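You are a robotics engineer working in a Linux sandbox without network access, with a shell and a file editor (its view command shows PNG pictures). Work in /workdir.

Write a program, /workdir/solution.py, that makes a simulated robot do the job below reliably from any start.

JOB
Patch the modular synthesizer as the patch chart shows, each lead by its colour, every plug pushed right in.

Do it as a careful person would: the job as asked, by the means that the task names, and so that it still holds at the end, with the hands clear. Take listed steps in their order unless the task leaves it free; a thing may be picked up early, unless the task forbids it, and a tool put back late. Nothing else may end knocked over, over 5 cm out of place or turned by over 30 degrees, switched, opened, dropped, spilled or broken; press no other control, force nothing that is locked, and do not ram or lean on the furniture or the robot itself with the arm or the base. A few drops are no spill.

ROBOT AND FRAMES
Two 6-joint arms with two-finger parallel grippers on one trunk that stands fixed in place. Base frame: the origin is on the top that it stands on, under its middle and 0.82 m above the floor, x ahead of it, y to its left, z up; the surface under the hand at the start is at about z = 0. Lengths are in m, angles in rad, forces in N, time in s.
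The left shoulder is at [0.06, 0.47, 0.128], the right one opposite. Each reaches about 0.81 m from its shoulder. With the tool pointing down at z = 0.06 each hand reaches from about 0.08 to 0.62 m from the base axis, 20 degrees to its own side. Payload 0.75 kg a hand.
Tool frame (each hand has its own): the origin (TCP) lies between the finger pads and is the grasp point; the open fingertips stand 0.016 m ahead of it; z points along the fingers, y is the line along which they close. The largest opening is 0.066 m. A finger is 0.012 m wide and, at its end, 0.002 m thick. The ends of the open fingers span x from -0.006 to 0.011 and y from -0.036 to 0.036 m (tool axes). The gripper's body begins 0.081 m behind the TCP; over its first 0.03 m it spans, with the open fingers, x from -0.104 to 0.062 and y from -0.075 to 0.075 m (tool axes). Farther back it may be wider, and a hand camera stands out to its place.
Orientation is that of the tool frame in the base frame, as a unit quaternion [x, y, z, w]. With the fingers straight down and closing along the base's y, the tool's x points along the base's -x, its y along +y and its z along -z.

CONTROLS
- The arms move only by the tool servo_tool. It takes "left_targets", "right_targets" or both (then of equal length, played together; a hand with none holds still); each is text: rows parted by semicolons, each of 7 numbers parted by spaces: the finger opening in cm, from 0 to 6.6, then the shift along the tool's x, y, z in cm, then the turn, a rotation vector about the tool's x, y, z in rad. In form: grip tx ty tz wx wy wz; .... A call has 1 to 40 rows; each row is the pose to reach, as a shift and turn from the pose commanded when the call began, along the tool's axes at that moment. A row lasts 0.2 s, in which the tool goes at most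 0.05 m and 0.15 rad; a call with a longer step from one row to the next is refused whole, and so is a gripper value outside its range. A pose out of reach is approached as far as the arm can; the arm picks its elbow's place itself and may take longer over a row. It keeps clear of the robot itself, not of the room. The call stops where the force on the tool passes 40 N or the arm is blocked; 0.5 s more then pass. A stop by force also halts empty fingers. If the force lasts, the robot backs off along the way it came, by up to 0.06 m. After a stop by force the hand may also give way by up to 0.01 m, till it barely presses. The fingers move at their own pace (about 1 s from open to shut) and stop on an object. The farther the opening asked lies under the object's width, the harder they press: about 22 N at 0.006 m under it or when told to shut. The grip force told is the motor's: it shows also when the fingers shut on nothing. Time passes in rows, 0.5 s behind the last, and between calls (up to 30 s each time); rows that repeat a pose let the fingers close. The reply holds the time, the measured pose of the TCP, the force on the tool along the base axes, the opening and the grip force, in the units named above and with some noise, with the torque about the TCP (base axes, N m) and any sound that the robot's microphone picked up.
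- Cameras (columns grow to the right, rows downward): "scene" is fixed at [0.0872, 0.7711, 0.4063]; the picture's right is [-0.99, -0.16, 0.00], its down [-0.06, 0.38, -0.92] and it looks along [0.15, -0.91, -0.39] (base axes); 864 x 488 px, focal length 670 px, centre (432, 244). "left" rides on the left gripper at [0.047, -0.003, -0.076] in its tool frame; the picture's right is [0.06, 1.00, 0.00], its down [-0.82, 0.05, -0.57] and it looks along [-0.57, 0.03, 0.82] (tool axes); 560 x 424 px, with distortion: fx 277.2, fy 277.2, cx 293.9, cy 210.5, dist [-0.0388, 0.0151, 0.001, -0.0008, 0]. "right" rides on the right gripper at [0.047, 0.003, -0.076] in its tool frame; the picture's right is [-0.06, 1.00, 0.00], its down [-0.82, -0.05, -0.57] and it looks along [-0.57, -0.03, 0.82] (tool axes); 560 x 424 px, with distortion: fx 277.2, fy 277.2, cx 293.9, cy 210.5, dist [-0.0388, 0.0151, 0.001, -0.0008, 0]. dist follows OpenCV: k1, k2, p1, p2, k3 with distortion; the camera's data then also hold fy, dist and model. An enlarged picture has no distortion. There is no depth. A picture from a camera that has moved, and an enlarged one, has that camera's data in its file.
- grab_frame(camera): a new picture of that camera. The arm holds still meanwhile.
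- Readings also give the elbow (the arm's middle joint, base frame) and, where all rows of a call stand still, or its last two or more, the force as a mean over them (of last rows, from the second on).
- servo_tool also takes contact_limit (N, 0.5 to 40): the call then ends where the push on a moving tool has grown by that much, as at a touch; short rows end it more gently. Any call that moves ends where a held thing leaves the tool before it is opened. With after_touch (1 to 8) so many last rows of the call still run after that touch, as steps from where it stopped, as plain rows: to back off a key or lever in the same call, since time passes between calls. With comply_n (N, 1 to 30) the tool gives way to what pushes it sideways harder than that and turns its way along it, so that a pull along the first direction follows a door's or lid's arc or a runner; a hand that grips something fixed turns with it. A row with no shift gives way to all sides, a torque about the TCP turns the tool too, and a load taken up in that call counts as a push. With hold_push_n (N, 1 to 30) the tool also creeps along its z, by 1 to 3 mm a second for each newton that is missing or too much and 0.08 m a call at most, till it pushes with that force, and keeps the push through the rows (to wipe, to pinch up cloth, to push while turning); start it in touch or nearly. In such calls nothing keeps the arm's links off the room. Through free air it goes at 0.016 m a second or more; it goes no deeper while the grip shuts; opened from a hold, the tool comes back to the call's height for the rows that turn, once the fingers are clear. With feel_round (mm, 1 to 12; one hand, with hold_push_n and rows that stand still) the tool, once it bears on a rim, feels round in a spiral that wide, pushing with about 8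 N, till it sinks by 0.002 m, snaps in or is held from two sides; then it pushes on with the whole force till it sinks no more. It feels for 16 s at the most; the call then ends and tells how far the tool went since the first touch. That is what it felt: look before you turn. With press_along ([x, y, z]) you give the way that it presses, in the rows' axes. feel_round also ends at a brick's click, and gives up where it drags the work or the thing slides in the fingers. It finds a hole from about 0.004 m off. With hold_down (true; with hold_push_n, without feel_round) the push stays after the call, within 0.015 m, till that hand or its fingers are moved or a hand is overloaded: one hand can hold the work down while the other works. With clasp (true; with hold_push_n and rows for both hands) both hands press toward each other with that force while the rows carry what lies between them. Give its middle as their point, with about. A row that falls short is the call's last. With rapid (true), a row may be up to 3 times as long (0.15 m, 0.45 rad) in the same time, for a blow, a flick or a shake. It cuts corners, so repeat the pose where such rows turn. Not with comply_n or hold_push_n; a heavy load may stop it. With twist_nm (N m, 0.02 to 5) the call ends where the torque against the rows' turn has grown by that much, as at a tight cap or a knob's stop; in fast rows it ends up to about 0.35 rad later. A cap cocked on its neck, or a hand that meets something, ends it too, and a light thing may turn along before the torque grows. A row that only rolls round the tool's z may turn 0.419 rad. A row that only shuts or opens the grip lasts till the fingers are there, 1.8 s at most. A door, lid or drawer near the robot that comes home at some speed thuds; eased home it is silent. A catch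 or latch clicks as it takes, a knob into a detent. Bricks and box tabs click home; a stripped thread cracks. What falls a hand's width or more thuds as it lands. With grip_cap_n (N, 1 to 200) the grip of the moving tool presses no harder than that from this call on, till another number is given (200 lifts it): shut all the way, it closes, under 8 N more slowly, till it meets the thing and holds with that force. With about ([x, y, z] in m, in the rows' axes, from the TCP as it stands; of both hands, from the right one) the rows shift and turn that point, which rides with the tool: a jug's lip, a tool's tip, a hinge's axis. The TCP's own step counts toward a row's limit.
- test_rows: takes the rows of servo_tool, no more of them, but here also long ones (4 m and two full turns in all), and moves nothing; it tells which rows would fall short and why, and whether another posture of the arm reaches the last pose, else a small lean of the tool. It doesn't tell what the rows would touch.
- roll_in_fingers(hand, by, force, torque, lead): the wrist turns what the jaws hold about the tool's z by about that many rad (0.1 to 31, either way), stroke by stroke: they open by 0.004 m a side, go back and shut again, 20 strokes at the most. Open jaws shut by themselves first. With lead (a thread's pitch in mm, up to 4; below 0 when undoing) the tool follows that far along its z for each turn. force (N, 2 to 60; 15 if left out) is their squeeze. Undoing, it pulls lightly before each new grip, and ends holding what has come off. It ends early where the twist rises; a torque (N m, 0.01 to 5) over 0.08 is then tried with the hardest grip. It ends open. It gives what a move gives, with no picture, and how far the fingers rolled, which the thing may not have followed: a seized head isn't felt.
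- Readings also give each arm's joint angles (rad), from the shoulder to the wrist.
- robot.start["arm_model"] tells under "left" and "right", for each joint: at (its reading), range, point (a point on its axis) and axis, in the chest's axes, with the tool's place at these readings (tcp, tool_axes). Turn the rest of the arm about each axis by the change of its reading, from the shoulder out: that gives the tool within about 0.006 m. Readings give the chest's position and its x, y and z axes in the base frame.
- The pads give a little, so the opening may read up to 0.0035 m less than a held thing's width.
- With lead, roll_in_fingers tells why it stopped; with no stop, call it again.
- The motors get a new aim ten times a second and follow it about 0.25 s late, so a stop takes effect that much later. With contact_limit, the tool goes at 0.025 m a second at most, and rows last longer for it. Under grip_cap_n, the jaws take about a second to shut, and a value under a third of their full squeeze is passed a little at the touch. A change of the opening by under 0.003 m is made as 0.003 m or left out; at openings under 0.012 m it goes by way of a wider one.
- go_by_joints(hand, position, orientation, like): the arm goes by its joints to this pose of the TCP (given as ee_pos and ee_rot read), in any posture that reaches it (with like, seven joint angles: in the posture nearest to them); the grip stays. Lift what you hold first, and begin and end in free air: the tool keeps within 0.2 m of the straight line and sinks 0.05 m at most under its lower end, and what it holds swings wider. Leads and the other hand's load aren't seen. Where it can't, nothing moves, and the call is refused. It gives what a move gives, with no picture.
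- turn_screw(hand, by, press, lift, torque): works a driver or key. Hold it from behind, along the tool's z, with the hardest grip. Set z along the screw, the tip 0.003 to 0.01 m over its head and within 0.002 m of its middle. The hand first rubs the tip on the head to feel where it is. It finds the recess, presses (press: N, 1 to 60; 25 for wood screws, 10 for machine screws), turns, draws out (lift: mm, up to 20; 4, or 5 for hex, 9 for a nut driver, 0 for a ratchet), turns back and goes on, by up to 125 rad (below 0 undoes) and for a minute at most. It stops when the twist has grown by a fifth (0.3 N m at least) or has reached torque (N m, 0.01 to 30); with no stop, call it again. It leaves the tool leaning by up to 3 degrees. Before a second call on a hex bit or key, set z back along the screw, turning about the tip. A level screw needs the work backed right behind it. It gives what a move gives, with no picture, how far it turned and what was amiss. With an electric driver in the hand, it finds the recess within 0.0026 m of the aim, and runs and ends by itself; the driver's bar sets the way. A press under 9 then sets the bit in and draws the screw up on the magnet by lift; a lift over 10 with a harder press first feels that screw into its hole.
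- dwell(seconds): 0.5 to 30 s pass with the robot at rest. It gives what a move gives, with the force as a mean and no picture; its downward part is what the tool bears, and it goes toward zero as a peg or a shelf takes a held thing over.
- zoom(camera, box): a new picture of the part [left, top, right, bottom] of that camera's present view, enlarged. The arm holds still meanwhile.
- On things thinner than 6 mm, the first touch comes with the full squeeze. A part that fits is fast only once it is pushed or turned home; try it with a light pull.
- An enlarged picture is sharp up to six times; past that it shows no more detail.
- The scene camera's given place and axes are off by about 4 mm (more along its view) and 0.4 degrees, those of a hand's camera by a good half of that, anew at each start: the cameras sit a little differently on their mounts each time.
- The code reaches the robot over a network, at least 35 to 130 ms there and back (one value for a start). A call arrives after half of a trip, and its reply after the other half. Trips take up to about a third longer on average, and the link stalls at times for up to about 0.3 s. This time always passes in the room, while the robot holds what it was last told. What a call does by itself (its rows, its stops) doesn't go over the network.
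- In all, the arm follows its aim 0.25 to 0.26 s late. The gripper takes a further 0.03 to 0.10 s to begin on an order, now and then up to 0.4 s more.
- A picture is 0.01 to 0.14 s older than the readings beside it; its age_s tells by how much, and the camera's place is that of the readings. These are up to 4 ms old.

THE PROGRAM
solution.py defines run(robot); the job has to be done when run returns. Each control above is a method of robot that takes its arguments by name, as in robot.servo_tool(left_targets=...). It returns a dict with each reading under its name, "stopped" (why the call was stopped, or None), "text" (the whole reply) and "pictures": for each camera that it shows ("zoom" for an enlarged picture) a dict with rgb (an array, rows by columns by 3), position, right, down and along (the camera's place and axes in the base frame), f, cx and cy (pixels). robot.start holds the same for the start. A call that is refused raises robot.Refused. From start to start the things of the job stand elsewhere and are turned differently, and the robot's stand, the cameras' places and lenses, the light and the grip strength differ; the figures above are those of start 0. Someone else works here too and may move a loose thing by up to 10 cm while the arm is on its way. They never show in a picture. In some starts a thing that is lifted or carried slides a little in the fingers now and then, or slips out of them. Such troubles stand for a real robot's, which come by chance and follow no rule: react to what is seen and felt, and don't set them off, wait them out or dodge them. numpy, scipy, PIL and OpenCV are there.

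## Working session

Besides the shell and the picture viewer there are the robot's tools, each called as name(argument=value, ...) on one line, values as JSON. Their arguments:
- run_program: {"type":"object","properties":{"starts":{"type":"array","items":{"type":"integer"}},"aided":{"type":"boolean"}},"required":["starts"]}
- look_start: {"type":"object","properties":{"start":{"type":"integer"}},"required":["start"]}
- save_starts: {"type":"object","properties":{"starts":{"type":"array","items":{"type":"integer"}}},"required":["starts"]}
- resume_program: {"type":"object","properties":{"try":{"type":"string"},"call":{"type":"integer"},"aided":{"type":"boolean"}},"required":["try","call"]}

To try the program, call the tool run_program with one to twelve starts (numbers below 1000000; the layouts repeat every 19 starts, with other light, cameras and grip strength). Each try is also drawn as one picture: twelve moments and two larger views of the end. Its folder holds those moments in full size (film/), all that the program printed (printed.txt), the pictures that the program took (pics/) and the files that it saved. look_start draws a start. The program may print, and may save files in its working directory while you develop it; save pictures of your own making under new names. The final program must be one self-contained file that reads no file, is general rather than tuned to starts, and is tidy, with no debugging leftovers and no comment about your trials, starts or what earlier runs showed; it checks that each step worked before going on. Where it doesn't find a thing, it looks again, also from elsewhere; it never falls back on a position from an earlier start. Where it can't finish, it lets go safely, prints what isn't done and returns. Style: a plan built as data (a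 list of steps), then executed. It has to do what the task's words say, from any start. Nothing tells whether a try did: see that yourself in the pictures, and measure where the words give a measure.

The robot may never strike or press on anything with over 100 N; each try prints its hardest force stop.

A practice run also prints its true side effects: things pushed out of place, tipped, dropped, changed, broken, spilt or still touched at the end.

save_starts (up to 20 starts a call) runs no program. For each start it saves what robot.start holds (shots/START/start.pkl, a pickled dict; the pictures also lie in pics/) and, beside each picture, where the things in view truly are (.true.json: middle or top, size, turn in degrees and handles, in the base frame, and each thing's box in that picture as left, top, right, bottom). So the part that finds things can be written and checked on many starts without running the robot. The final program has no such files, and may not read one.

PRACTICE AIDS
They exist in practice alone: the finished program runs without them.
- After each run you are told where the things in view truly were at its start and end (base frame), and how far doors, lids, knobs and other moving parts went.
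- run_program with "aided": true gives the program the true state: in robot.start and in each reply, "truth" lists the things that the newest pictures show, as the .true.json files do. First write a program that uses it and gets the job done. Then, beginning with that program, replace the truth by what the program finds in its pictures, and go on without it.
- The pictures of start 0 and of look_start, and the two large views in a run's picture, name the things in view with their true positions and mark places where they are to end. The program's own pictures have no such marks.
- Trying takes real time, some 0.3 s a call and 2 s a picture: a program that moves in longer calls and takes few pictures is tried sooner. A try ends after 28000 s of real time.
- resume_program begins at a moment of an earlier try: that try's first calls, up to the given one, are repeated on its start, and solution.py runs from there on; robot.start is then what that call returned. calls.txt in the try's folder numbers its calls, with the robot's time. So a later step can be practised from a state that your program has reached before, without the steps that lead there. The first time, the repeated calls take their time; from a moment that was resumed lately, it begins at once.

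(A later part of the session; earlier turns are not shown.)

```bash
cd /workdir; wc -l src/*.py dev/*.py; cat src/a_base.py
```

```text
   421 src/a_base.py
   276 src/b_panel.py
    60 src/c_solids.py
   207 src/d_plug.py
    62 src/e_chart.py
   306 src/f_room.py
   523 src/g_job.py
    21 dev/an1.py
    12 dev/an10.py
    22 dev/an11.py
     9 dev/an12.py
   107 dev/an2.py
    17 dev/an3.py
    38 dev/an4.py
    26 dev/an5.py
    13 dev/an6.py
    29 dev/an7.py
    10 dev/an8.py
    17 dev/an9.py
    24 dev/calib.py
    41 dev/cords.py
    20 dev/e1.py
    17 dev/e10.py
    45 dev/e11.py
    11 dev/e12.py
    25 dev/e2.py
    31 dev/e20.py
    19 dev/e3.py
    23 dev/e4.py
    29 dev/e5.py
    30 dev/e6.py
    25 dev/e7.py
    32 dev/e8.py
    47 dev/e9.py
     7 dev/ed.py
    25 dev/kin.py
    43 dev/lib.py
    43 dev/lib0.py
    20 dev/lib1.py
    45 dev/mech.py
    15 dev/mont.py
   130 dev/p1.py
    21 dev/pre.py
     7 dev/showfit.py
    12 dev/sv.py
    12 dev/t1.py
   100 dev/wrap.py
    12 dev/x1.py
  3087 total
"""Patch a modular synthesizer as its patch chart shows.

The panel's jacks serve as the target on which both arms and their cameras are calibrated.
Each plug is picked up where it lies and passed between the hands until one holds it upright.
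That hand sets it over its jack and pushes it home while the other hand's camera watches.
"""
import collections
import copy
import functools
import itertools

import cv2
import numpy as np
from scipy import ndimage
from scipy.spatial import ConvexHull
from scipy.spatial.transform import Rotation

HANDS = ("left", "right")
X, Y, UP = np.eye(3)

# The synthesizer, in its own frame: origin in the middle of the panel, x towards the knobs.
PANEL_Z = 0.054
MAT_Z = 0.008
HALF_CASE = np.array([0.075, 0.154])
JACKS = {(c, r): np.array([0.0145 - 0.034 * r, 0.12 - 0.048 * c, 0.0])
         for c in range(6) for r in range(3)}
GRID = np.array(list(JACKS.values()))
KNOBS = np.array([[0.061, 0.12 - 0.048 * c, 0.006] for c in range(6)])
RING_RADIUS = 0.0056


class Trouble(Exception):
    """A step did not work out."""


def say(*words):
    print(*words, flush=True)


# ---------------------------------------------------------------- geometry
# Most of these work on single vectors and rotations as well as on stacks of them.

def unit(v):
    v = np.asarray(v, float)
    return v / (np.linalg.norm(v, axis=-1, keepdims=True) + 1e-12)


def norm(v):
    return np.linalg.norm(v, axis=-1)


def dot(u, v):
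    return np.sum(u * v, axis=-1)


def apply(rot, v):
    return (rot @ np.asarray(v)[..., None])[..., 0]


def undo(rot):
    return np.swapaxes(rot, -1, -2)


def turn(vector):
    return cv2.Rodrigues(np.asarray(vector, float))[0]


def turn_of(matrix):
    return Rotation.from_matrix(matrix).as_rotvec()


def spin(axis, angle):
    x, y, z = axis
    cross, angle = np.array([[0, -z, y], [z, 0, -x], [-y, x, 0]]), np.asarray(angle)[..., None, None]
    return np.eye(3) + np.sin(angle) * cross + (1 - np.cos(angle)) * (cross @ cross)


def wrap(angle):
    return (angle + np.pi) % (2 * np.pi) - np.pi


def angle_about(axis, u, v):
    return np.arctan2(np.cross(u, v) @ axis, dot(u, v) - (u @ axis) * (v @ axis))


def tool_axes(heading, pitch=0.0, roll=0.0):
    """Fingers down with the tool's x along `heading`, then pitched about y and rolled about x."""
    return spin(UP, heading) @ np.diag([1.0, -1.0, -1.0]) @ spin(Y, pitch) @ spin(X, roll)


def beyond(value, limit):
    return np.maximum(value - limit, 0.0)


def gauss_newton(residuals, x, steps, rounds):
    """Least squares with a numerical Jacobian; returns the solution and its information matrix."""
    x = np.array(x, float)
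    for _ in range(rounds):
        e = residuals(x)
        jac = np.array([(residuals(x + d) - e) / h for d, h in zip(np.diag(steps), steps)]).T
        info = jac.T @ jac
        x -= np.linalg.solve(info, jac.T @ e)
    return x, info


class View:
    """A picture with the place and the axes (right, down, along) of its camera."""

    def __init__(self, picture, place=None, axes=None):
        told = np.array([picture[k] for k in ("right", "down", "along")], float).T
        self.told_place = np.array(picture["position"], float)
        self.told_axes = Rotation.from_matrix(told).as_matrix()
        self.place = self.told_place if place is None else place
        self.axes = self.told_axes if axes is None else axes
        self.rgb = np.asarray(picture["rgb"])
        self.size = np.array(self.rgb.shape[1::-1])
        self.focal = np.array([picture["f"], picture.get("fy", picture["f"])], float)
        self.centre = np.array([picture["cx"], picture["cy"]], float) - 0.5
        self.dist = np.array(picture.get("dist", np.zeros(5)), float)

    def project(self, points, place=None, axes=None):
        d = (points - (self.place if place is None else place)) @ (self.axes if axes is None else axes)
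        x, y = np.moveaxis(d[..., :2] / np.maximum(d[..., 2:], 1e-4), -1, 0)
        k1, k2, p1, p2, k3 = self.dist
        r = np.minimum(x * x + y * y, 3.0)
        g = 1 + r * (k1 + r * (k2 + r * k3))
        bent = [x * g + 2 * p1 * x * y + p2 * (r + 2 * np.minimum(x * x, 3.0)),
                y * g + 2 * p2 * x * y + p1 * (r + 2 * np.minimum(y * y, 3.0))]
        return np.stack(bent, -1) * self.focal + self.centre

    def rays(self, pixels):
        flat = ((np.asarray(pixels, float) - self.centre) / self.focal).reshape(-1, 1, 2)
        flat = cv2.undistortPoints(flat, np.eye(3), self.dist)[:, 0]
        return unit(np.c_[flat, np.ones(len(flat))] @ self.axes.T)

    def on_level(self, pixels, z):
        rays = self.rays(pixels)
        return self.place + rays * ((z - self.place[2]) / np.minimum(rays[:, 2:], -1e-3))

    def shows(self, pixels, margin=0):
        return np.all((pixels >= margin) & (pixels <= self.size - 1 - margin), axis=-1)

    def sample(self, image, points):
        """The image's values where an (m, n, 3) array of points falls; zero outside."""
        pixels = np.clip(self.project(points), -1e4, 1e4).astype(np.float32)
        return cv2.remap(image, pixels[..., 0], pixels[..., 1], cv2.INTER_LINEAR)

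    def grey(self):
        return self.rgb.astype(np.float32).mean(2)


def level_map(centre, axes, half, step):
    """Points of a level raster about `centre`; rows run along the first axis."""
    a, b = (np.arange(-round(h / step), round(h / step) + 1) * step for h in half)
    return centre + a[:, None, None] * axes[:, 0] + b[None, :, None] * axes[:, 1]


# ---------------------------------------------------------------- the arms

class Chain:
    """One arm's kinematics, and the errors between its readings and the truth.

    The errors are six joint offsets, the shift and tilt of the arm's foot, and the shift and
    turn of the camera on its mount.
    """
    SPREAD = np.array([0.05] * 6 + [0.005] * 3 + [0.01] * 2 + [0.002] * 3 + [0.003] * 3)
    WAIST_AT_TRUNK = 1.335

    def __init__(self, start, hand):
        model = start["arm_model"][hand]
        chest, origin = np.array(start["chest axes"], float).T, np.array(start["chest position"])
        moving = [i for i, axis in enumerate(model["axis"]) if norm(axis) > 0.5]
        self.moving = moving
        self.at = np.array(model["at"])[moving]
        self.low, self.high = np.array(model["range"])[moving].T
        self.points = np.array(model["point"])[moving] @ chest.T + origin
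        self.axes = unit(np.array(model["axis"])[moving] @ chest.T)
        self.tcp = chest @ model["tcp"] + origin
        self.tool = Rotation.from_matrix(chest @ np.array(model["tool_axes"]).T).as_matrix()
        self.shoulder = self.points[1]
        self.errors = np.zeros(len(self.SPREAD))

    def links(self, q):
        """The TCP, the tool's axes and the joints' places as the readings would give them."""
        rot, shift, joints = np.eye(3), np.zeros(np.shape(q)[:-1] + (3,)), []
        for axis, point, angle in zip(self.axes, self.points, (q - self.at).T):
            joints.append(rot @ point + shift)
            rot = rot @ spin(axis, angle)
            shift = joints[-1] - rot @ point
        return rot @ self.tcp + shift, rot @ self.tool, joints

    def read_pose(self, q):
        return self.links(q)[:2]

    def read_joints(self, p, rot):
        """The joint angles (elbow up, wrist bent forward) for a pose; NaN if out of reach."""
        a, (_, shoulder, elbow, _, wrist, _) = self.axes, self.points
        change = rot @ self.tool.T
        goal = p + change @ (wrist - self.tcp) - shoulder
        upper, fore = elbow - shoulder, wrist - elbow
        bend = (dot(goal, goal) - upper @ upper - fore @ fore) / (2 * norm(upper) * norm(fore))
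        now = angle_about(a[2], upper, fore)
        t2 = np.sign(now) * np.arccos(np.where(np.abs(bend) <= 1, bend, np.nan)) - now
        t0 = angle_about(a[0], wrist - shoulder, goal)
        t1 = angle_about(a[1], upper + spin(a[2], t2) @ fore, apply(spin(a[0], -t0), goal))
        rest = undo(spin(a[0], t0) @ spin(a[1], t1) @ spin(a[2], t2)) @ change
        last = rest @ a[5]
        t4 = np.arccos(np.clip(last @ a[3], -1, 1)) - self.at[4]
        t3 = angle_about(a[3], spin(a[4], t4) @ a[5], last)
        rest = undo(spin(a[3], t3) @ spin(a[4], t4)) @ rest
        t5 = angle_about(a[5], a[4], rest @ a[4])
        return wrap(self.at + np.stack([t0, t1, t2, t3, t4, t5], -1))

    def true_pose(self, q, errors=None):
        e = self.errors if errors is None else errors
        p, rot = self.read_pose(q + e[:6])
        tilt = turn([e[9], e[10], 0.0])
        return self.shoulder + (p - self.shoulder) @ tilt.T + e[6:9], tilt @ rot

    def true_joints(self, p, rot):
        """The readings at which the tool truly has this pose; NaN if out of reach."""
        e = self.errors
        tilt = turn([e[9], e[10], 0.0])
        return wrap(self.read_joints(self.shoulder + (p - e[6:9] - self.shoulder) @ tilt, tilt.T @ rot) - e[:6])

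    def true_camera(self, q, place, axes, errors=None):
        """Where a hand camera truly is whose place and axes are told so at the readings q."""
        e = self.errors if errors is None else errors
        (p0, r0), (p, rot) = self.read_pose(q), self.true_pose(q, e)
        return p + rot @ (r0.T @ (place - p0) + e[11:14]), rot @ turn(e[14:17]) @ r0.T @ axes

    def jacobian(self, q, point):
        """How a point of the tool frame moves with each joint."""
        p, rot = self.true_pose(q + 1e-5 * np.eye(7, 6))
        places = p + rot @ point
        return (places[:6] - places[6]).T / 1e-5

    def forearm(self, q):
        """Points along the forearm and the wrist."""
        p, _, joints = self.links(q)
        elbow, wrist = joints[2], joints[4]
        return np.stack([elbow + s * (wrist - elbow) for s in (0.2, 0.4, 0.6, 0.8, 1)] + [0.8 * wrist + 0.2 * p], -2)

    def room(self, q):
        """How far the arm is from its stops, a stretched elbow, a straight wrist and the trunk."""
        limits = [(q - self.low).min(-1), (self.high - q).min(-1), q[..., 2] - 0.2, q[..., 4] - 0.2,
                  4 * (self.WAIST_AT_TRUNK - q[..., 0])]
        return np.nan_to_num(np.min(limits, 0), nan=-1.0)


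class Hand:
    """Moves one arm in true coordinates.

    Friction makes every joint stop short of its command.  The command therefore leads the goal
    by a sag and half a dead band for each joint, which are learnt from move to move.
    """
    HALF_BAND = np.array([0.002, 0.019, 0.007, 0.004, 0.005, 0.003])

    def __init__(self, link, name):
        self.link, self.name = link, name
        self.chain = Chain(link.state, name)
        self.grip = min(link.state[name + "_width"], 0.066)
        self.command = self.read_pose()
        self.lead = np.c_[np.zeros(6), self.HALF_BAND]
        self.doubt = np.array([np.diag([h, h / 3]) ** 2 for h in self.HALF_BAND])
        self.way = np.zeros(6)
        self.white, self.other, self.hold, self.parked = np.ones(3), None, None, None
        self.lens = View(link.state["pictures"][name])
        p, rot = self.read_pose()
        self.mount = rot.T @ (self.lens.told_place - p), rot.T @ self.lens.told_axes

    def read(self, what):
        return self.link.state[f"{self.name}_{what}"]

    def read_pose(self):
        return np.array(self.read("ee_pos")), Rotation.from_quat(self.read("ee_rot")).as_matrix()

    def joints(self):
        told = np.array(self.read("joint angles"))[self.chain.moving]
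        fine = self.chain.read_joints(*self.read_pose())
        return fine if np.abs(fine - told).max() < 0.02 else told

    def pose(self):
        return self.chain.true_pose(self.joints())

    def opening(self):
        return round(self.read("width"), 3)

    def grips_plug(self):
        """Whether the fingers are shut on something as thick as a plug's pin or barrel."""
        return self.grip == 0.0 and 0.0008 < self.read("width") < 0.0115

    def camera_at(self, p, rot):
        e = self.chain.errors
        return p + rot @ (self.mount[0] + e[11:14]), rot @ turn(e[14:17]) @ self.mount[1]

    def servo(self, poses):
        """Send poses, given like the readings, as the rows of one call."""
        p0, r0 = self.command
        rows = [np.r_[100 * self.grip, 100 * r0.T @ (p - p0), turn_of(r0.T @ rot)] for p, rot in poses]
        text = "; ".join(" ".join(f"{x:.5f}" for x in row) for row in rows)
        reply = self.link.call("servo_tool", **{self.name + "_targets": text})
        self.command = poses[-1]
        stopped = reply["stopped"] or ("out of reach" if "out of reach" in reply["text"] else None)
        if stopped:
            self.take_up_command()
            raise Trouble(f"the {self.name} hand was stopped: {stopped}")

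    def take_up_command(self):
        """Give the present pose as an absolute command, so that the command is known again."""
        self.command, self.way = self.read_pose(), np.zeros(6)
        p, rot = self.chain.read_pose(self.joints() + self.lead[:, 0])
        try:
            self.link.call("go_by_joints", hand=self.name, position=list(p), like=self.read("joint angles"),
                           orientation=list(Rotation.from_matrix(rot).as_quat()))
            self.command = p, rot
        except Trouble:
            self.doubt[:, 0, 0] += (2 * self.HALF_BAND) ** 2

        self.grip = opening
        self.servo([self.command] * 2)

    def follow(self, path, pace=0.03):
        """Follow a path of joint readings."""
        before = self.joints()
        poses, q = [self.command], before
        for goal in path:
            self.way = np.where(np.abs(goal - q) > 0.0007, np.sign(goal - q), self.way)
            q = np.where(np.abs(goal - q) > 0.0007, goal, q)
            aim = goal + self.lead[:, 0] + self.lead[:, 1] * self.way
            (p0, r0), (p, rot) = poses[-1], self.chain.read_pose(aim)
            swing = turn_of(r0.T @ rot)
            count = int(max(norm(p - p0) / pace, norm(swing) / 0.14)) + 1
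            poses += [(p0 + (p - p0) * i / count, r0 @ turn(swing * i / count)) for i in range(1, count + 1)]
        poses = poses[1:] + poses[-1:]
        for i in range(0, len(poses), 21):
            self.servo(poses[i:i + 21])
        self.learn(path[-1] - self.joints(), np.abs(path[-1] - before).max())

    def rest(self):
        """Put the command in the middle of the dead bands, so that the arm doesn't creep."""
        self.way = np.zeros(6)
        self.servo([self.chain.read_pose(self.joints() + self.lead[:, 0])])

    def sink(self, depth, point):
        """Lower a point of the tool by the shoulder alone.  The other joints rest, lest they slip."""
        q = self.joints()
        rate = -1 / self.chain.jacobian(q, point)[2, 1]
        self.way = np.eye(6)[1] * np.sign(rate)
        steps = [0.0] + [self.lead[1, 1] + abs(rate) * depth * share for share in (0.0, 0.3, 0.6, 1.0, 1.0)]
        self.servo([self.chain.read_pose(q + self.lead[:, 0] + self.way * step) for step in steps])

    def learn(self, short, travel):
        for j, h in enumerate(self.HALF_BAND):
            self.doubt[j] += np.diag([0.0007 ** 2 + min(travel, 1.0) * (h / 2) ** 2, min(travel, 1.0) * (h / 6) ** 2])
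            seen = np.array([1.0, self.way[j]])
            gain = self.doubt[j] @ seen / (seen @ self.doubt[j] @ seen + 0.0015 ** 2)
            self.lead[j] += gain * np.clip(short[j], -3 * h - 0.01, 3 * h + 0.01)
            self.lead[j, 1] = np.clip(self.lead[j, 1], 0.3 * h, 1.6 * h)
            self.doubt[j] -= np.outer(gain, seen @ self.doubt[j])

    def move(self, p, rot, pace=0.03):
        """Go a short way in a straight line."""
        p0, r0 = self.pose()
        swing = turn_of(r0.T @ rot)
        shares = np.linspace(0, 1, int(max(norm(p - p0) / (0.9 * pace), norm(swing) / 0.11)) + 2)[1:]
        path = self.chain.true_joints(p0 + shares[:, None] * (p - p0), r0 @ spin(unit(swing), shares * norm(swing)))
        if self.chain.room(path).min() < min(0.0, self.chain.room(self.joints())) - 0.02:
            raise Trouble(f"the {self.name} hand can't reach {np.round(p, 3)}")
        self.follow(path, pace)

    def settle(self, p, rot, within, point=np.zeros(3), tries=5):
        """Correct the pose until `point` (tool frame) is that near its goal; returns what is left."""
        for i in range(tries + 1):
            now, axes = self.pose()
            miss = now + axes @ point - p - rot @ point
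            if i == tries or np.all(np.abs(miss) <= within):
                return miss
            self.move(p, rot)

    def look(self, point=None, width=None):
        """A picture of the hand's camera: whole, or enlarged to `width` metres about `point`."""
        if point is None:
            view = View(self.link.call("grab_frame", camera=self.name)["pictures"][self.name])
        else:
            place, axes = self.camera_at(*self.pose())
            size = self.lens.size
            half = np.clip(width / norm(point - place) * self.lens.focal[0] / size[0], 0.17, 1.0) * size / 2
            middle = np.clip(self.lens.project(point, place, axes), half, size - half)
            box = [int(round(x)) for x in np.r_[middle - half, middle + half]]
            view = View(self.link.call("zoom", camera=self.name, box=box)["pictures"]["zoom"])
        view.hand, view.joints, view.opening, view.white = self, self.joints(), self.read("width"), self.white
        view.place, view.axes = self.chain.true_camera(view.joints, view.told_place, view.told_axes)
        view.tool_axes = view.axes @ self.camera_at(np.zeros(3), np.eye(3))[1].T
        view.tcp = view.place - self.camera_at(np.zeros(3), view.tool_axes)[0]
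        view.hands = [((view.tcp, view.tool_axes), self.opening()), (self.other.pose(), self.other.opening())]
        return view

    def imagine(self, q, opening, other):
        """The view from a posture, without a picture; `other` is the other hand's posture and opening."""
        view, pose = copy.copy(self.lens), self.chain.true_pose(q)
        view.place, view.axes = self.camera_at(*pose)
        view.hands = [(pose, opening), (self.other.chain.true_pose(other[0]), other[1])]
        return view


class Link:
    """Calls the robot and keeps its latest readings."""

    def __init__(self, robot):
        self.robot, self.state = robot, robot.start

    def call(self, control, **arguments):
        try:
            reply = getattr(self.robot, control)(**arguments)
        except self.robot.Refused as refusal:
            raise Trouble(f"{control} was refused: {refusal}") from refusal
        if "left_ee_pos" in reply:
            self.state = reply
        return reply
```

```bash
cd /workdir; cat src/c_solids.py src/f_room.py
```

```text
# ---------------------------------------------------------------- keeping clear

def box(x, y, z):
    return np.array(list(itertools.product(x, y, z)))


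class Body:
    """A few convex parts, each given by its corners."""

    def __init__(self, parts, fine=0.012):
        planes = [np.unique(ConvexHull(corners).equations.round(7), axis=0) for corners in parts]
        self.planes, self.firsts = np.vstack(planes), np.cumsum([0] + [len(p) for p in planes[:-1]])
        self.points = np.vstack([np.linspace(a, b, int(norm(a - b) / fine) + 2)
                                 for corners, faces in zip(parts, planes)
                                 for a, b in itertools.combinations(corners, 2)
                                 if np.sum(np.abs(np.c_[[a, b], [1, 1]] @ faces.T).max(0) < 1e-6) >= 2])

    def heights(self, points):
        return points @ self.planes[:, :3].T + self.planes[:, 3]

    def distance(self, points):
        """At least how far each point lies outside."""
        return np.maximum.reduceat(self.heights(points), self.firsts, axis=-1).min(-1)

    def blocks(self, starts, ends):
        """Whether each line from a start to an end passes through a part."""
        a, b = self.heights(starts), self.heights(ends)
        share = a / np.where(a == b, 1e-12, a - b)
        enter = np.maximum.reduceat(np.where(a > 0, np.where(b > 0, 2.0, share), 0.0), self.firsts, axis=-1)
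        leave = np.minimum.reduceat(np.where(b > 0, share, 1.0), self.firsts, axis=-1)
        return np.any(enter < leave, axis=-1)

    def gap(self, pose, other, other_pose=(np.zeros(3), np.eye(3))):
        return np.minimum(other.distance(into(other_pose, out_of(pose, self.points))).min(-1),
                          self.distance(into(pose, out_of(other_pose, other.points))).min(-1))


def out_of(pose, points):
    """Points given in the frame of a pose (or of each of a stack of poses), in the base frame."""
    return pose[0][..., None, :] + points @ undo(pose[1])


def into(pose, points):
    return (points - pose[0][..., None, :]) @ pose[1]


def finger_parts(opening, side):
    tip = np.vstack([box((-0.0015, 0.009), (0, 0.002), (0.016,)), box((-0.024, 0.02), (0.005, 0.024), (-0.03,))])
    root = box((-0.03, 0.031), (0.005, 0.029), (-0.074, -0.03))
    return [(part + [0, opening / 2, 0]) * [1, side, 1] for part in (tip, root)]


@functools.lru_cache(None)
def gripper(opening):
    """A hand in its tool frame: fingers, rail, the two camera housings and the wrist."""
    return Body(finger_parts(opening, 1) + finger_parts(opening, -1) + [
        box((-0.028, 0.024), (-0.076, 0.076), (-0.1, -0.074)), box((0.02, 0.063), (-0.014, 0.014), (-0.096, -0.072)),
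        box((-0.118, -0.03), (-0.023, 0.023), (-0.14, -0.094)), box((-0.04, 0.04), (-0.04, 0.04), (-0.23, -0.1))])


# ---------------------------------------------------------------- holds

# A hold is a plug's pose in the tool frame.  The plug lies across the middle of the pads.
PAD, FINGERTIP = np.array([0.0033, 0.0, 0.0115]), np.array([0.0037, 0.0, 0.016])
ON_PIN, ON_FRONT, ON_BARREL, ON_REAR = -0.0085, 0.001, 0.013, 0.018
UPRIGHT = 0.44
AJAR, WIDE = 0.024, 0.066
CORD = 0.3
Grasp = collections.namedtuple("Grasp", "cost hand plug hold pose opening setter")


def hold_at(slant, behind):
    """The plug slanted from the fingers' way towards the camera, gripped so far behind its shoulder."""
    axis = spin(Y, slant) @ UP
    return PAD + axis * np.asarray(behind)[..., None], axis


def slant_and_behind(hold):
    return np.arctan2(hold[1][0], hold[1][2]), (hold[0] - PAD) @ hold[1]


def is_upright(hold):
    """Whether a plug held so can be pushed home."""
    slant, behind = slant_and_behind(hold)
    return 0.2 < slant < 0.75 and 0.0085 < behind < 0.021


def frame_of(axis, aside):
    y = unit(aside - dot(aside, axis)[..., None] * axis)
    return np.stack([np.cross(y, axis), y, axis], -1)


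def grasp_pose(plug, hold, roll):
    """The tool's pose that holds a plug so; at rolls of 0 and pi the fingers close level."""
    rot = frame_of(plug[1], np.cross(UP, plug[1]) + 1e-6 * Y) @ spin(UP, roll) @ undo(frame_of(hold[1], Y))
    return plug[0] - apply(rot, hold[0]), rot


def aim(plug, hold, rot, slack=0.0):
    """The pose nearest to the axes `rot` that holds a plug so, to within an angle of `slack`."""
    for _ in range(2):
        error = np.cross(rot @ hold[1], plug[1])
        rot = turn(unit(error) * beyond(norm(error), slack)) @ rot
    behind = slant_and_behind(hold)[1]
    return plug[0] - plug[1] * behind - rot @ (hold[0] - hold[1] * behind), rot


def backed(pose, way):
    return pose[0] - way * pose[1][..., 2], pose[1]


def tail_of(plug):
    """The point up to which the cord goes on straight."""
    return plug[0] - plug[1] * (BARREL + RELIEF + 0.03)


def along_plug(plug, backs=(0.001, 0.006, 0.012, 0.018, 0.023, 0.03)):
    return plug[0] - np.array(backs)[:, None] * plug[1]


# ---------------------------------------------------------------- planning

def cheapest(costs, extra, tries=150):
    """The index with the least cost plus extra cost, and that sum; the extra cost is slow to reckon."""
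    best, least = None, np.inf
    for i in np.argsort(np.nan_to_num(costs, nan=np.inf))[:tries]:
        if not costs[i] < least:
            break
        total = costs[i] + extra(i)
        if total < least:
            best, least = i, total
    return best, least


def unless(condition):
    return np.where(condition, 0.0, np.inf)


def strain(hand, q):
    """The cost of a posture: near to the arm's limits, twisted, or far from the present one."""
    room = hand.chain.room(q)
    return (unless(room > 0.08) + 3 * beyond(0.35, room) + 0.5 * beyond(np.abs(q[..., 3]), 1.5)
            + 0.06 * np.abs(q - hand.joints()).sum(-1))


def hand_gap(hand, q, opening, other):
    """How far a hand stays from the other one, given as its posture and opening."""
    pose, other_pose = hand.chain.true_pose(q), hand.other.chain.true_pose(other[0])
    arm, other_arm = hand.chain.forearm(q), hand.other.chain.forearm(other[0])
    return np.min([gripper(opening).gap(pose, gripper(other[1]), other_pose),
                   gripper(opening).distance(into(pose, other_arm)).min(-1) - 0.045,
                   gripper(other[1]).distance(into(other_pose, arm)).min(-1) - 0.045,
                   norm(arm[..., None, :] - other_arm).min((-1, -2)) - 0.09], 0)


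class Room:
    """What the hands keep clear of: the mat, boxes, balls (place and radius) and, if they can, cords."""
    TRUNK = np.array([[0, 0, z, 0.07] for z in np.arange(0, 0.6, 0.04)])

    def __init__(self):
        self.rng = np.random.default_rng(0)
        self.boxes, self.balls = Body([box((0.1, 0.6), (-0.3, 0.2), (0, 0.07))]), self.TRUNK
        self.cords = np.zeros((0, 3))

    def furnish(self, panel, chart, jacks):
        """Set up the synthesizer, the chart's corners, and plugs in these jacks."""
        case = panel.world(box(HALF_CASE[0] * np.array([-1, 1]), HALF_CASE[1] * np.array([-1, 1]), (-PANEL_Z, 0)))
        self.boxes = Body([case] + ([] if chart is None else [chart]))
        plugs = [np.r_[panel.jack(jack) + z * UP, 0.0055] for jack in jacks for z in np.arange(0.004, 0.04, 0.007)]
        self.balls = np.vstack([self.TRUNK, np.c_[case, np.zeros(8)], np.c_[panel.world(KNOBS), np.full(6, 0.009)], *plugs])

    def gap(self, hand, q, opening, floor=MAT_Z):
        """How far a hand and the plug in it stay from everything hard."""
        pose, body = hand.chain.true_pose(q), gripper(opening)
        points = out_of(pose, body.points)
        return np.min([points[..., 2].min(-1) - floor, self.boxes.distance(points).min(-1),
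                       self.boxes.distance(hand.chain.forearm(q)).min(-1) - 0.045,
                       (body.distance(into(pose, self.balls[:, :3])) - self.balls[:, 3]).min(-1)], 0)

    def brush(self, hand, q, opening, margin=0.005):
        """How deep a hand gets among the cords."""
        if len(self.cords) == 0:
            return np.zeros(np.shape(q)[:-1])
        return beyond(margin, gripper(opening).distance(into(hand.chain.true_pose(q), self.cords)).min(-1))

    def hidden(self, view, points):
        """The share of some points that a view doesn't show."""
        rays = unit(view.place - points)
        seen = in_sight(view, points) & ~self.boxes.blocks(points + 0.004 * rays, view.place)
        balls = np.vstack([self.balls, np.c_[self.cords, np.full(len(self.cords), 0.003)]])
        offsets = balls[:, None, :3] - points
        ahead = dot(offsets, rays)
        passes = norm(offsets - ahead[..., None] * rays) < balls[:, 3:] + 0.002
        passes &= (ahead > 0.0) & (ahead < norm(view.place - points)) & (norm(offsets[..., :2]) > 0.008)
        return 1 - np.mean(seen & ~passes.any(0))

    def route(self, hand, goal, anchor=None):
        """A clear path of postures to `goal`; None if none is found.

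        `anchor` is where the cord of a plug in the hand is fast.
        """
        chain, start, other = hand.chain, hand.joints(), (hand.other.joints(), hand.other.opening())
        opening, ends = max(hand.opening(), round(hand.grip, 3)), chain.true_pose(np.array([start, goal]))

        def raised(z):
            return list(chain.true_joints(np.maximum(ends[0], [-9, -9, z]), ends[1]))

        def gaps(q):
            return np.minimum(self.gap(hand, q, opening), hand_gap(hand, q, opening, other))

        options = [[]] + [raised(z) for z in (0.13, 0.17, 0.21, 0.25, 0.29, 0.33)]
        middle, rot = chain.true_pose((start + goal) / 2)
        for _ in range(40):
            via = chain.true_joints(middle + self.rng.normal([0, 0.1 * chain.shoulder[1], 0.05], 0.07), rot)
            first, last = raised(self.rng.uniform(0.1, 0.3))
            options.append([first, via, last] if self.rng.random() < 0.6 else [via])
        paths = []
        for vias in options:
            stops = [start] + [via for via in vias if chain.room(via) > 0.02] + [goal]
            paths.append(np.vstack([np.linspace(a, b, int(np.abs((b - a) * [2, 2, 2, 1, 1, 0.9]).max() / 0.12) + 2)[1:]
                                    for a, b in zip(stops, stops[1:]) if np.abs(b - a).max() > 1e-3] or [goal]))
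        at_start, at_goal = gaps(np.array([start, goal]))
        if at_goal < 0:
            return None

        def extra(i):
            pose = chain.true_pose(paths[i])
            needed = np.minimum(0.035 if hand.hold else 0.02, np.minimum(
                at_start + 0.2 * norm(pose[0] - ends[0][0]), at_goal + 0.2 * norm(pose[0] - ends[0][1]))) - 0.003
            taut = 0.0 if anchor is None else beyond(norm(tail_of(to_world(pose, hand.hold)) - anchor).max(), CORD - 0.08)
            if np.any(gaps(paths[i]) < needed):
                return np.inf
            low = norm(np.diff(pose[0][:, :2], axis=0)) @ beyond(0.16, pose[0][1:, 2])
            return 8 * self.brush(hand, paths[i], opening, 0.02).sum() + 100 * taut + 150 * low

        best, _ = cheapest(np.array([0.02 * len(path) for path in paths]), extra)
        return None if best is None else paths[best]

    def viewpoint(self, hand, points, distances, along=-UP, unlike=(), apart=0.5, other=None):
        """A posture from which a hand sees some points: about `along`, and `apart` from the sights `unlike`.

        `other` gives the postures that the other hand will take meanwhile, and its opening.
        """
        n, rng = 5000, self.rng
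        rot = tool_axes(rng.uniform(-np.pi, np.pi, n), rng.uniform(-1.1, 1.1, n), rng.uniform(-0.7, 0.7, n))
        sights = apply(rot, unit(rng.uniform([-0.7, -0.05, 1], [-0.1, 0.05, 1], (n, 3))))
        ranges = rng.uniform(*distances, n)
        q = hand.chain.true_joints(points.mean(0) - sights * ranges[:, None] - rot @ hand.mount[0], rot)
        costs = strain(hand, q) + 2 * (1 - sights @ along) + 4 * (ranges - distances[0])
        for sight in unlike:
            costs += 5 * beyond(apart, np.arccos(np.minimum(np.abs(sights @ sight), 1)))
        busy = hand.other.hold is not None
        postures, width = other or (np.array([hand.other.joints() if busy else hand.other.parked]), hand.other.opening())

        def extra(i):
            if self.gap(hand, q[i], WIDE) < 0.03 or hand_gap(hand.other, postures, width, (q[i], WIDE)).min() < 0.03:
                return np.inf
            hidden = self.hidden(hand.imagine(q[i], WIDE, (postures[0], width)), points)
            return 8 * hidden + 30 * self.brush(hand, q[i], WIDE, 0.025)

        best, cost = cheapest(costs, extra, 250)
        return (None, np.inf) if best is None else (q[best], cost)

    def plan_setting(self, hand, hold, place, toward):
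        """The pose at which a hand has a plug home at `place`, with its cord going off `toward` a point."""
        p, rot = grasp_pose((place, -UP), hold, np.arange(72) * np.pi / 36)
        q, above = hand.chain.true_joints(p, rot), hand.chain.true_joints(p + 0.07 * UP, rot)
        out = hand.chain.true_joints(*backed((p, rot), 0.05))
        costs = (np.max([strain(hand, posture) for posture in (q, above, out)], 0)
                 + 0.4 * unit(rot[:, :2, 0]) @ unit((toward - place)[:2]) + 0.4)

        def extra(i):
            gap = self.gap(hand, np.array([q[i], out[i], (q[i] + above[i]) / 2]), 0.019).min()
            hidden = self.hidden(hand.imagine(q[i], 0.009, (hand.other.parked, WIDE)), along_plug((place, -UP)))
            return unless(gap > 0.0005) + 150 * beyond(0.006, gap) + 20 * self.brush(hand, q[i], 0.01) + hidden

        best, cost = cheapest(costs, extra)
        return (None, np.inf) if best is None else ((p[best], rot[best]), cost)

    def plan_grasp(self, hand, plug, setting_costs):
        """How a hand best takes a loose plug, given what it costs each hand to set it; None if it can't."""
        slants = np.r_[UPRIGHT, 0.62, np.radians(np.r_[-120:-44:15, 45:91:15])]
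        slant, behind, roll, shallow, narrow = np.array(list(itertools.product(
            slants, (ON_PIN, ON_FRONT, ON_BARREL), np.arange(24) * np.pi / 12, (0.0, 0.002), (0, 1)))).T
        opening = np.where(narrow, np.where(behind == ON_PIN, 0.009, 0.015), AJAR)
        shoulder, axis = hold_at(slant, behind)
        shoulder = shoulder + shallow[:, None] * UP
        p, rot = grasp_pose(plug, (shoulder, axis), roll)
        q, before = hand.chain.true_joints(p, rot), hand.chain.true_joints(*backed((p, rot), 0.05))
        floor = min(MAT_Z, (plug[0] + PIN * plug[1])[2], middle_of(plug)[2] - 0.004)
        lowest = (p + rot @ FINGERTIP)[:, 2] - np.abs(rot[:, 2, 0]) * 0.005 - np.abs(rot[:, 2, 1]) * (opening / 2 + 0.001)
        upright = (np.abs(slant - 0.5) < 0.2) & (behind == ON_BARREL)
        itself = setting_costs[hand.name] + np.where(upright, 0.0, 1.0)
        passed = setting_costs[hand.other.name] + np.select([behind == ON_PIN, behind == ON_FRONT], [0.5, 2.5], 3.5)
        costs = (np.maximum(strain(hand, q), strain(hand, before)) + np.minimum(itself, passed)
                 + unless(rot[:, 2, 2] < -0.3) + 1.5 * (1 + rot[:, 2, 2]) + 2 * np.abs(rot[:, 2, 1])
                 + np.where(upright, 0.0, np.abs(np.cos(slant))) + 0.3 * (behind != ON_BARREL)
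                 + unless(lowest > floor - 0.0035) + 400 * beyond(floor - 0.001, lowest) + 250 * shallow + 0.6 * narrow)

        def extra(i):
            postures = np.array([q[i], (q[i] + before[i]) / 2, before[i]])
            gap = self.gap(hand, postures, opening[i], floor - 0.007).min()
            return unless(gap > -0.0025) + 600 * beyond(0.003, gap) + 20 * self.brush(hand, q[i], opening[i])

        i, cost = cheapest(costs, extra, 1200)
        if i is None:
            return None
        return Grasp(cost, hand, plug, (shoulder[i], axis[i]), (p[i], rot[i]), opening[i],
                     hand if itself[i] < passed[i] else hand.other)

    def meetings(self, giver, holds):
        """The ways in which the other hand can take the plug: hold, pose in the giver's frame, cost."""
        taker, ways, rest = giver.other, [], (np.zeros(3), np.eye(3))
        body, points = gripper(AJAR), along_plug(giver.hold)
        for hold, cost in holds:
            p, rot = grasp_pose(giver.hold, hold, np.arange(24) * np.pi / 12)
            gaps = np.min([body.gap(backed((p, rot), a), body, backed(rest, b))
                           for a, b in ((0, 0), (0.025, 0), (0, 0.025))], 0)
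            for i in np.flatnonzero(gaps > 0.0015):
                before = backed((p[i], rot[i]), 0.03)
                views = [copy.copy(hand.lens) for hand in (giver, taker)]
                for view, hand, pose in zip(views, (giver, taker), (rest, before)):
                    view.place, view.axes = hand.camera_at(*pose)
                    view.hands = [(rest, giver.opening()), (before, AJAR)]
                seen = min(np.mean(in_sight(view, outline(giver.hold, view.place)[0])) for view in views)
                alike = abs(np.prod([unit(points.mean(0) - view.place) for view in views], 0).sum())
                ways.append((hold, (p[i], rot[i]), cost + 250 * beyond(0.006, gaps[i]) + 4 * beyond(0.6, seen)
                             + 5 * beyond(alike, 0.75)))
        return ways

    def plan_meeting(self, giver, holds, source, target, anchor):
        """Where the hands meet on the way from `source` to `target`: the giver's posture, the taker's pose and hold."""
        taker, ways, n, rng = giver.other, self.meetings(giver, holds), 200000, self.rng
        if not ways:
            return None
        way = rng.integers(len(ways), size=n)
        rot = Rotation.from_quat(rng.normal(size=(n, 4))).as_matrix()
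        taker_rot = rot @ np.array([pose[1] for _, pose, _ in ways])[way]
        keep = np.maximum(rot[:, 2, 2], taker_rot[:, 2, 2]) < 0.05
        way, rot, taker_rot = way[keep], rot[keep], taker_rot[keep]
        p = rng.uniform([0.17, target[1] - 0.2, 0.14], [0.42, target[1] + 0.2, 0.3], (len(way), 3))
        pose = p + apply(rot, np.array([pose[0] for _, pose, _ in ways])[way]), taker_rot
        q, taking = giver.chain.true_joints(p, rot), taker.chain.true_joints(*pose)
        plug = to_world((p, rot), giver.hold)
        cord_way = unit((source if anchor is None else anchor) - tail_of(plug))
        costs = (np.array([cost for _, _, cost in ways])[way] + strain(giver, q) + strain(taker, taking)
                 + 0.06 * np.abs(q - giver.joints()).sum(1) + 0.7 * (2 + rot[:, 2, 2] + taker_rot[:, 2, 2])
                 + 0.4 * (1 + dot(cord_way, plug[1])) + 3 * (norm(p - source) + norm(p - target)))
        if is_upright(holds[0][0]):
            costs += 0.6 * (1 - dot(taker_rot[:, :, 0], unit(UP - plug[1] * plug[1][:, 2:])))
        if anchor is not None:
            costs += 60 * beyond(norm(tail_of(plug) - anchor), CORD - 0.13)

        def extra(i):
            after = giver.chain.true_joints(*backed((p[i], rot[i]), 0.05))
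            before = taker.chain.true_joints(*backed((pose[0][i], taker_rot[i]), 0.06))
            if min(giver.chain.room(after), taker.chain.room(before)) < 0.05:
                return np.inf
            gap = min(self.gap(giver, q[i], AJAR), self.gap(taker, taking[i], AJAR), self.gap(taker, before, AJAR) + 0.01)
            return (unless(gap > 0.035) + unless(hand_gap(giver, q[i], AJAR, (taking[i], AJAR)) > 0.0)
                    + 40 * (self.brush(giver, q[i], AJAR, 0.03) + self.brush(taker, taking[i], AJAR, 0.03)))

        i, _ = cheapest(costs, extra, 300)
        return None if i is None else (q[i], (pose[0][i], taker_rot[i]), ways[way[i]][0])
```

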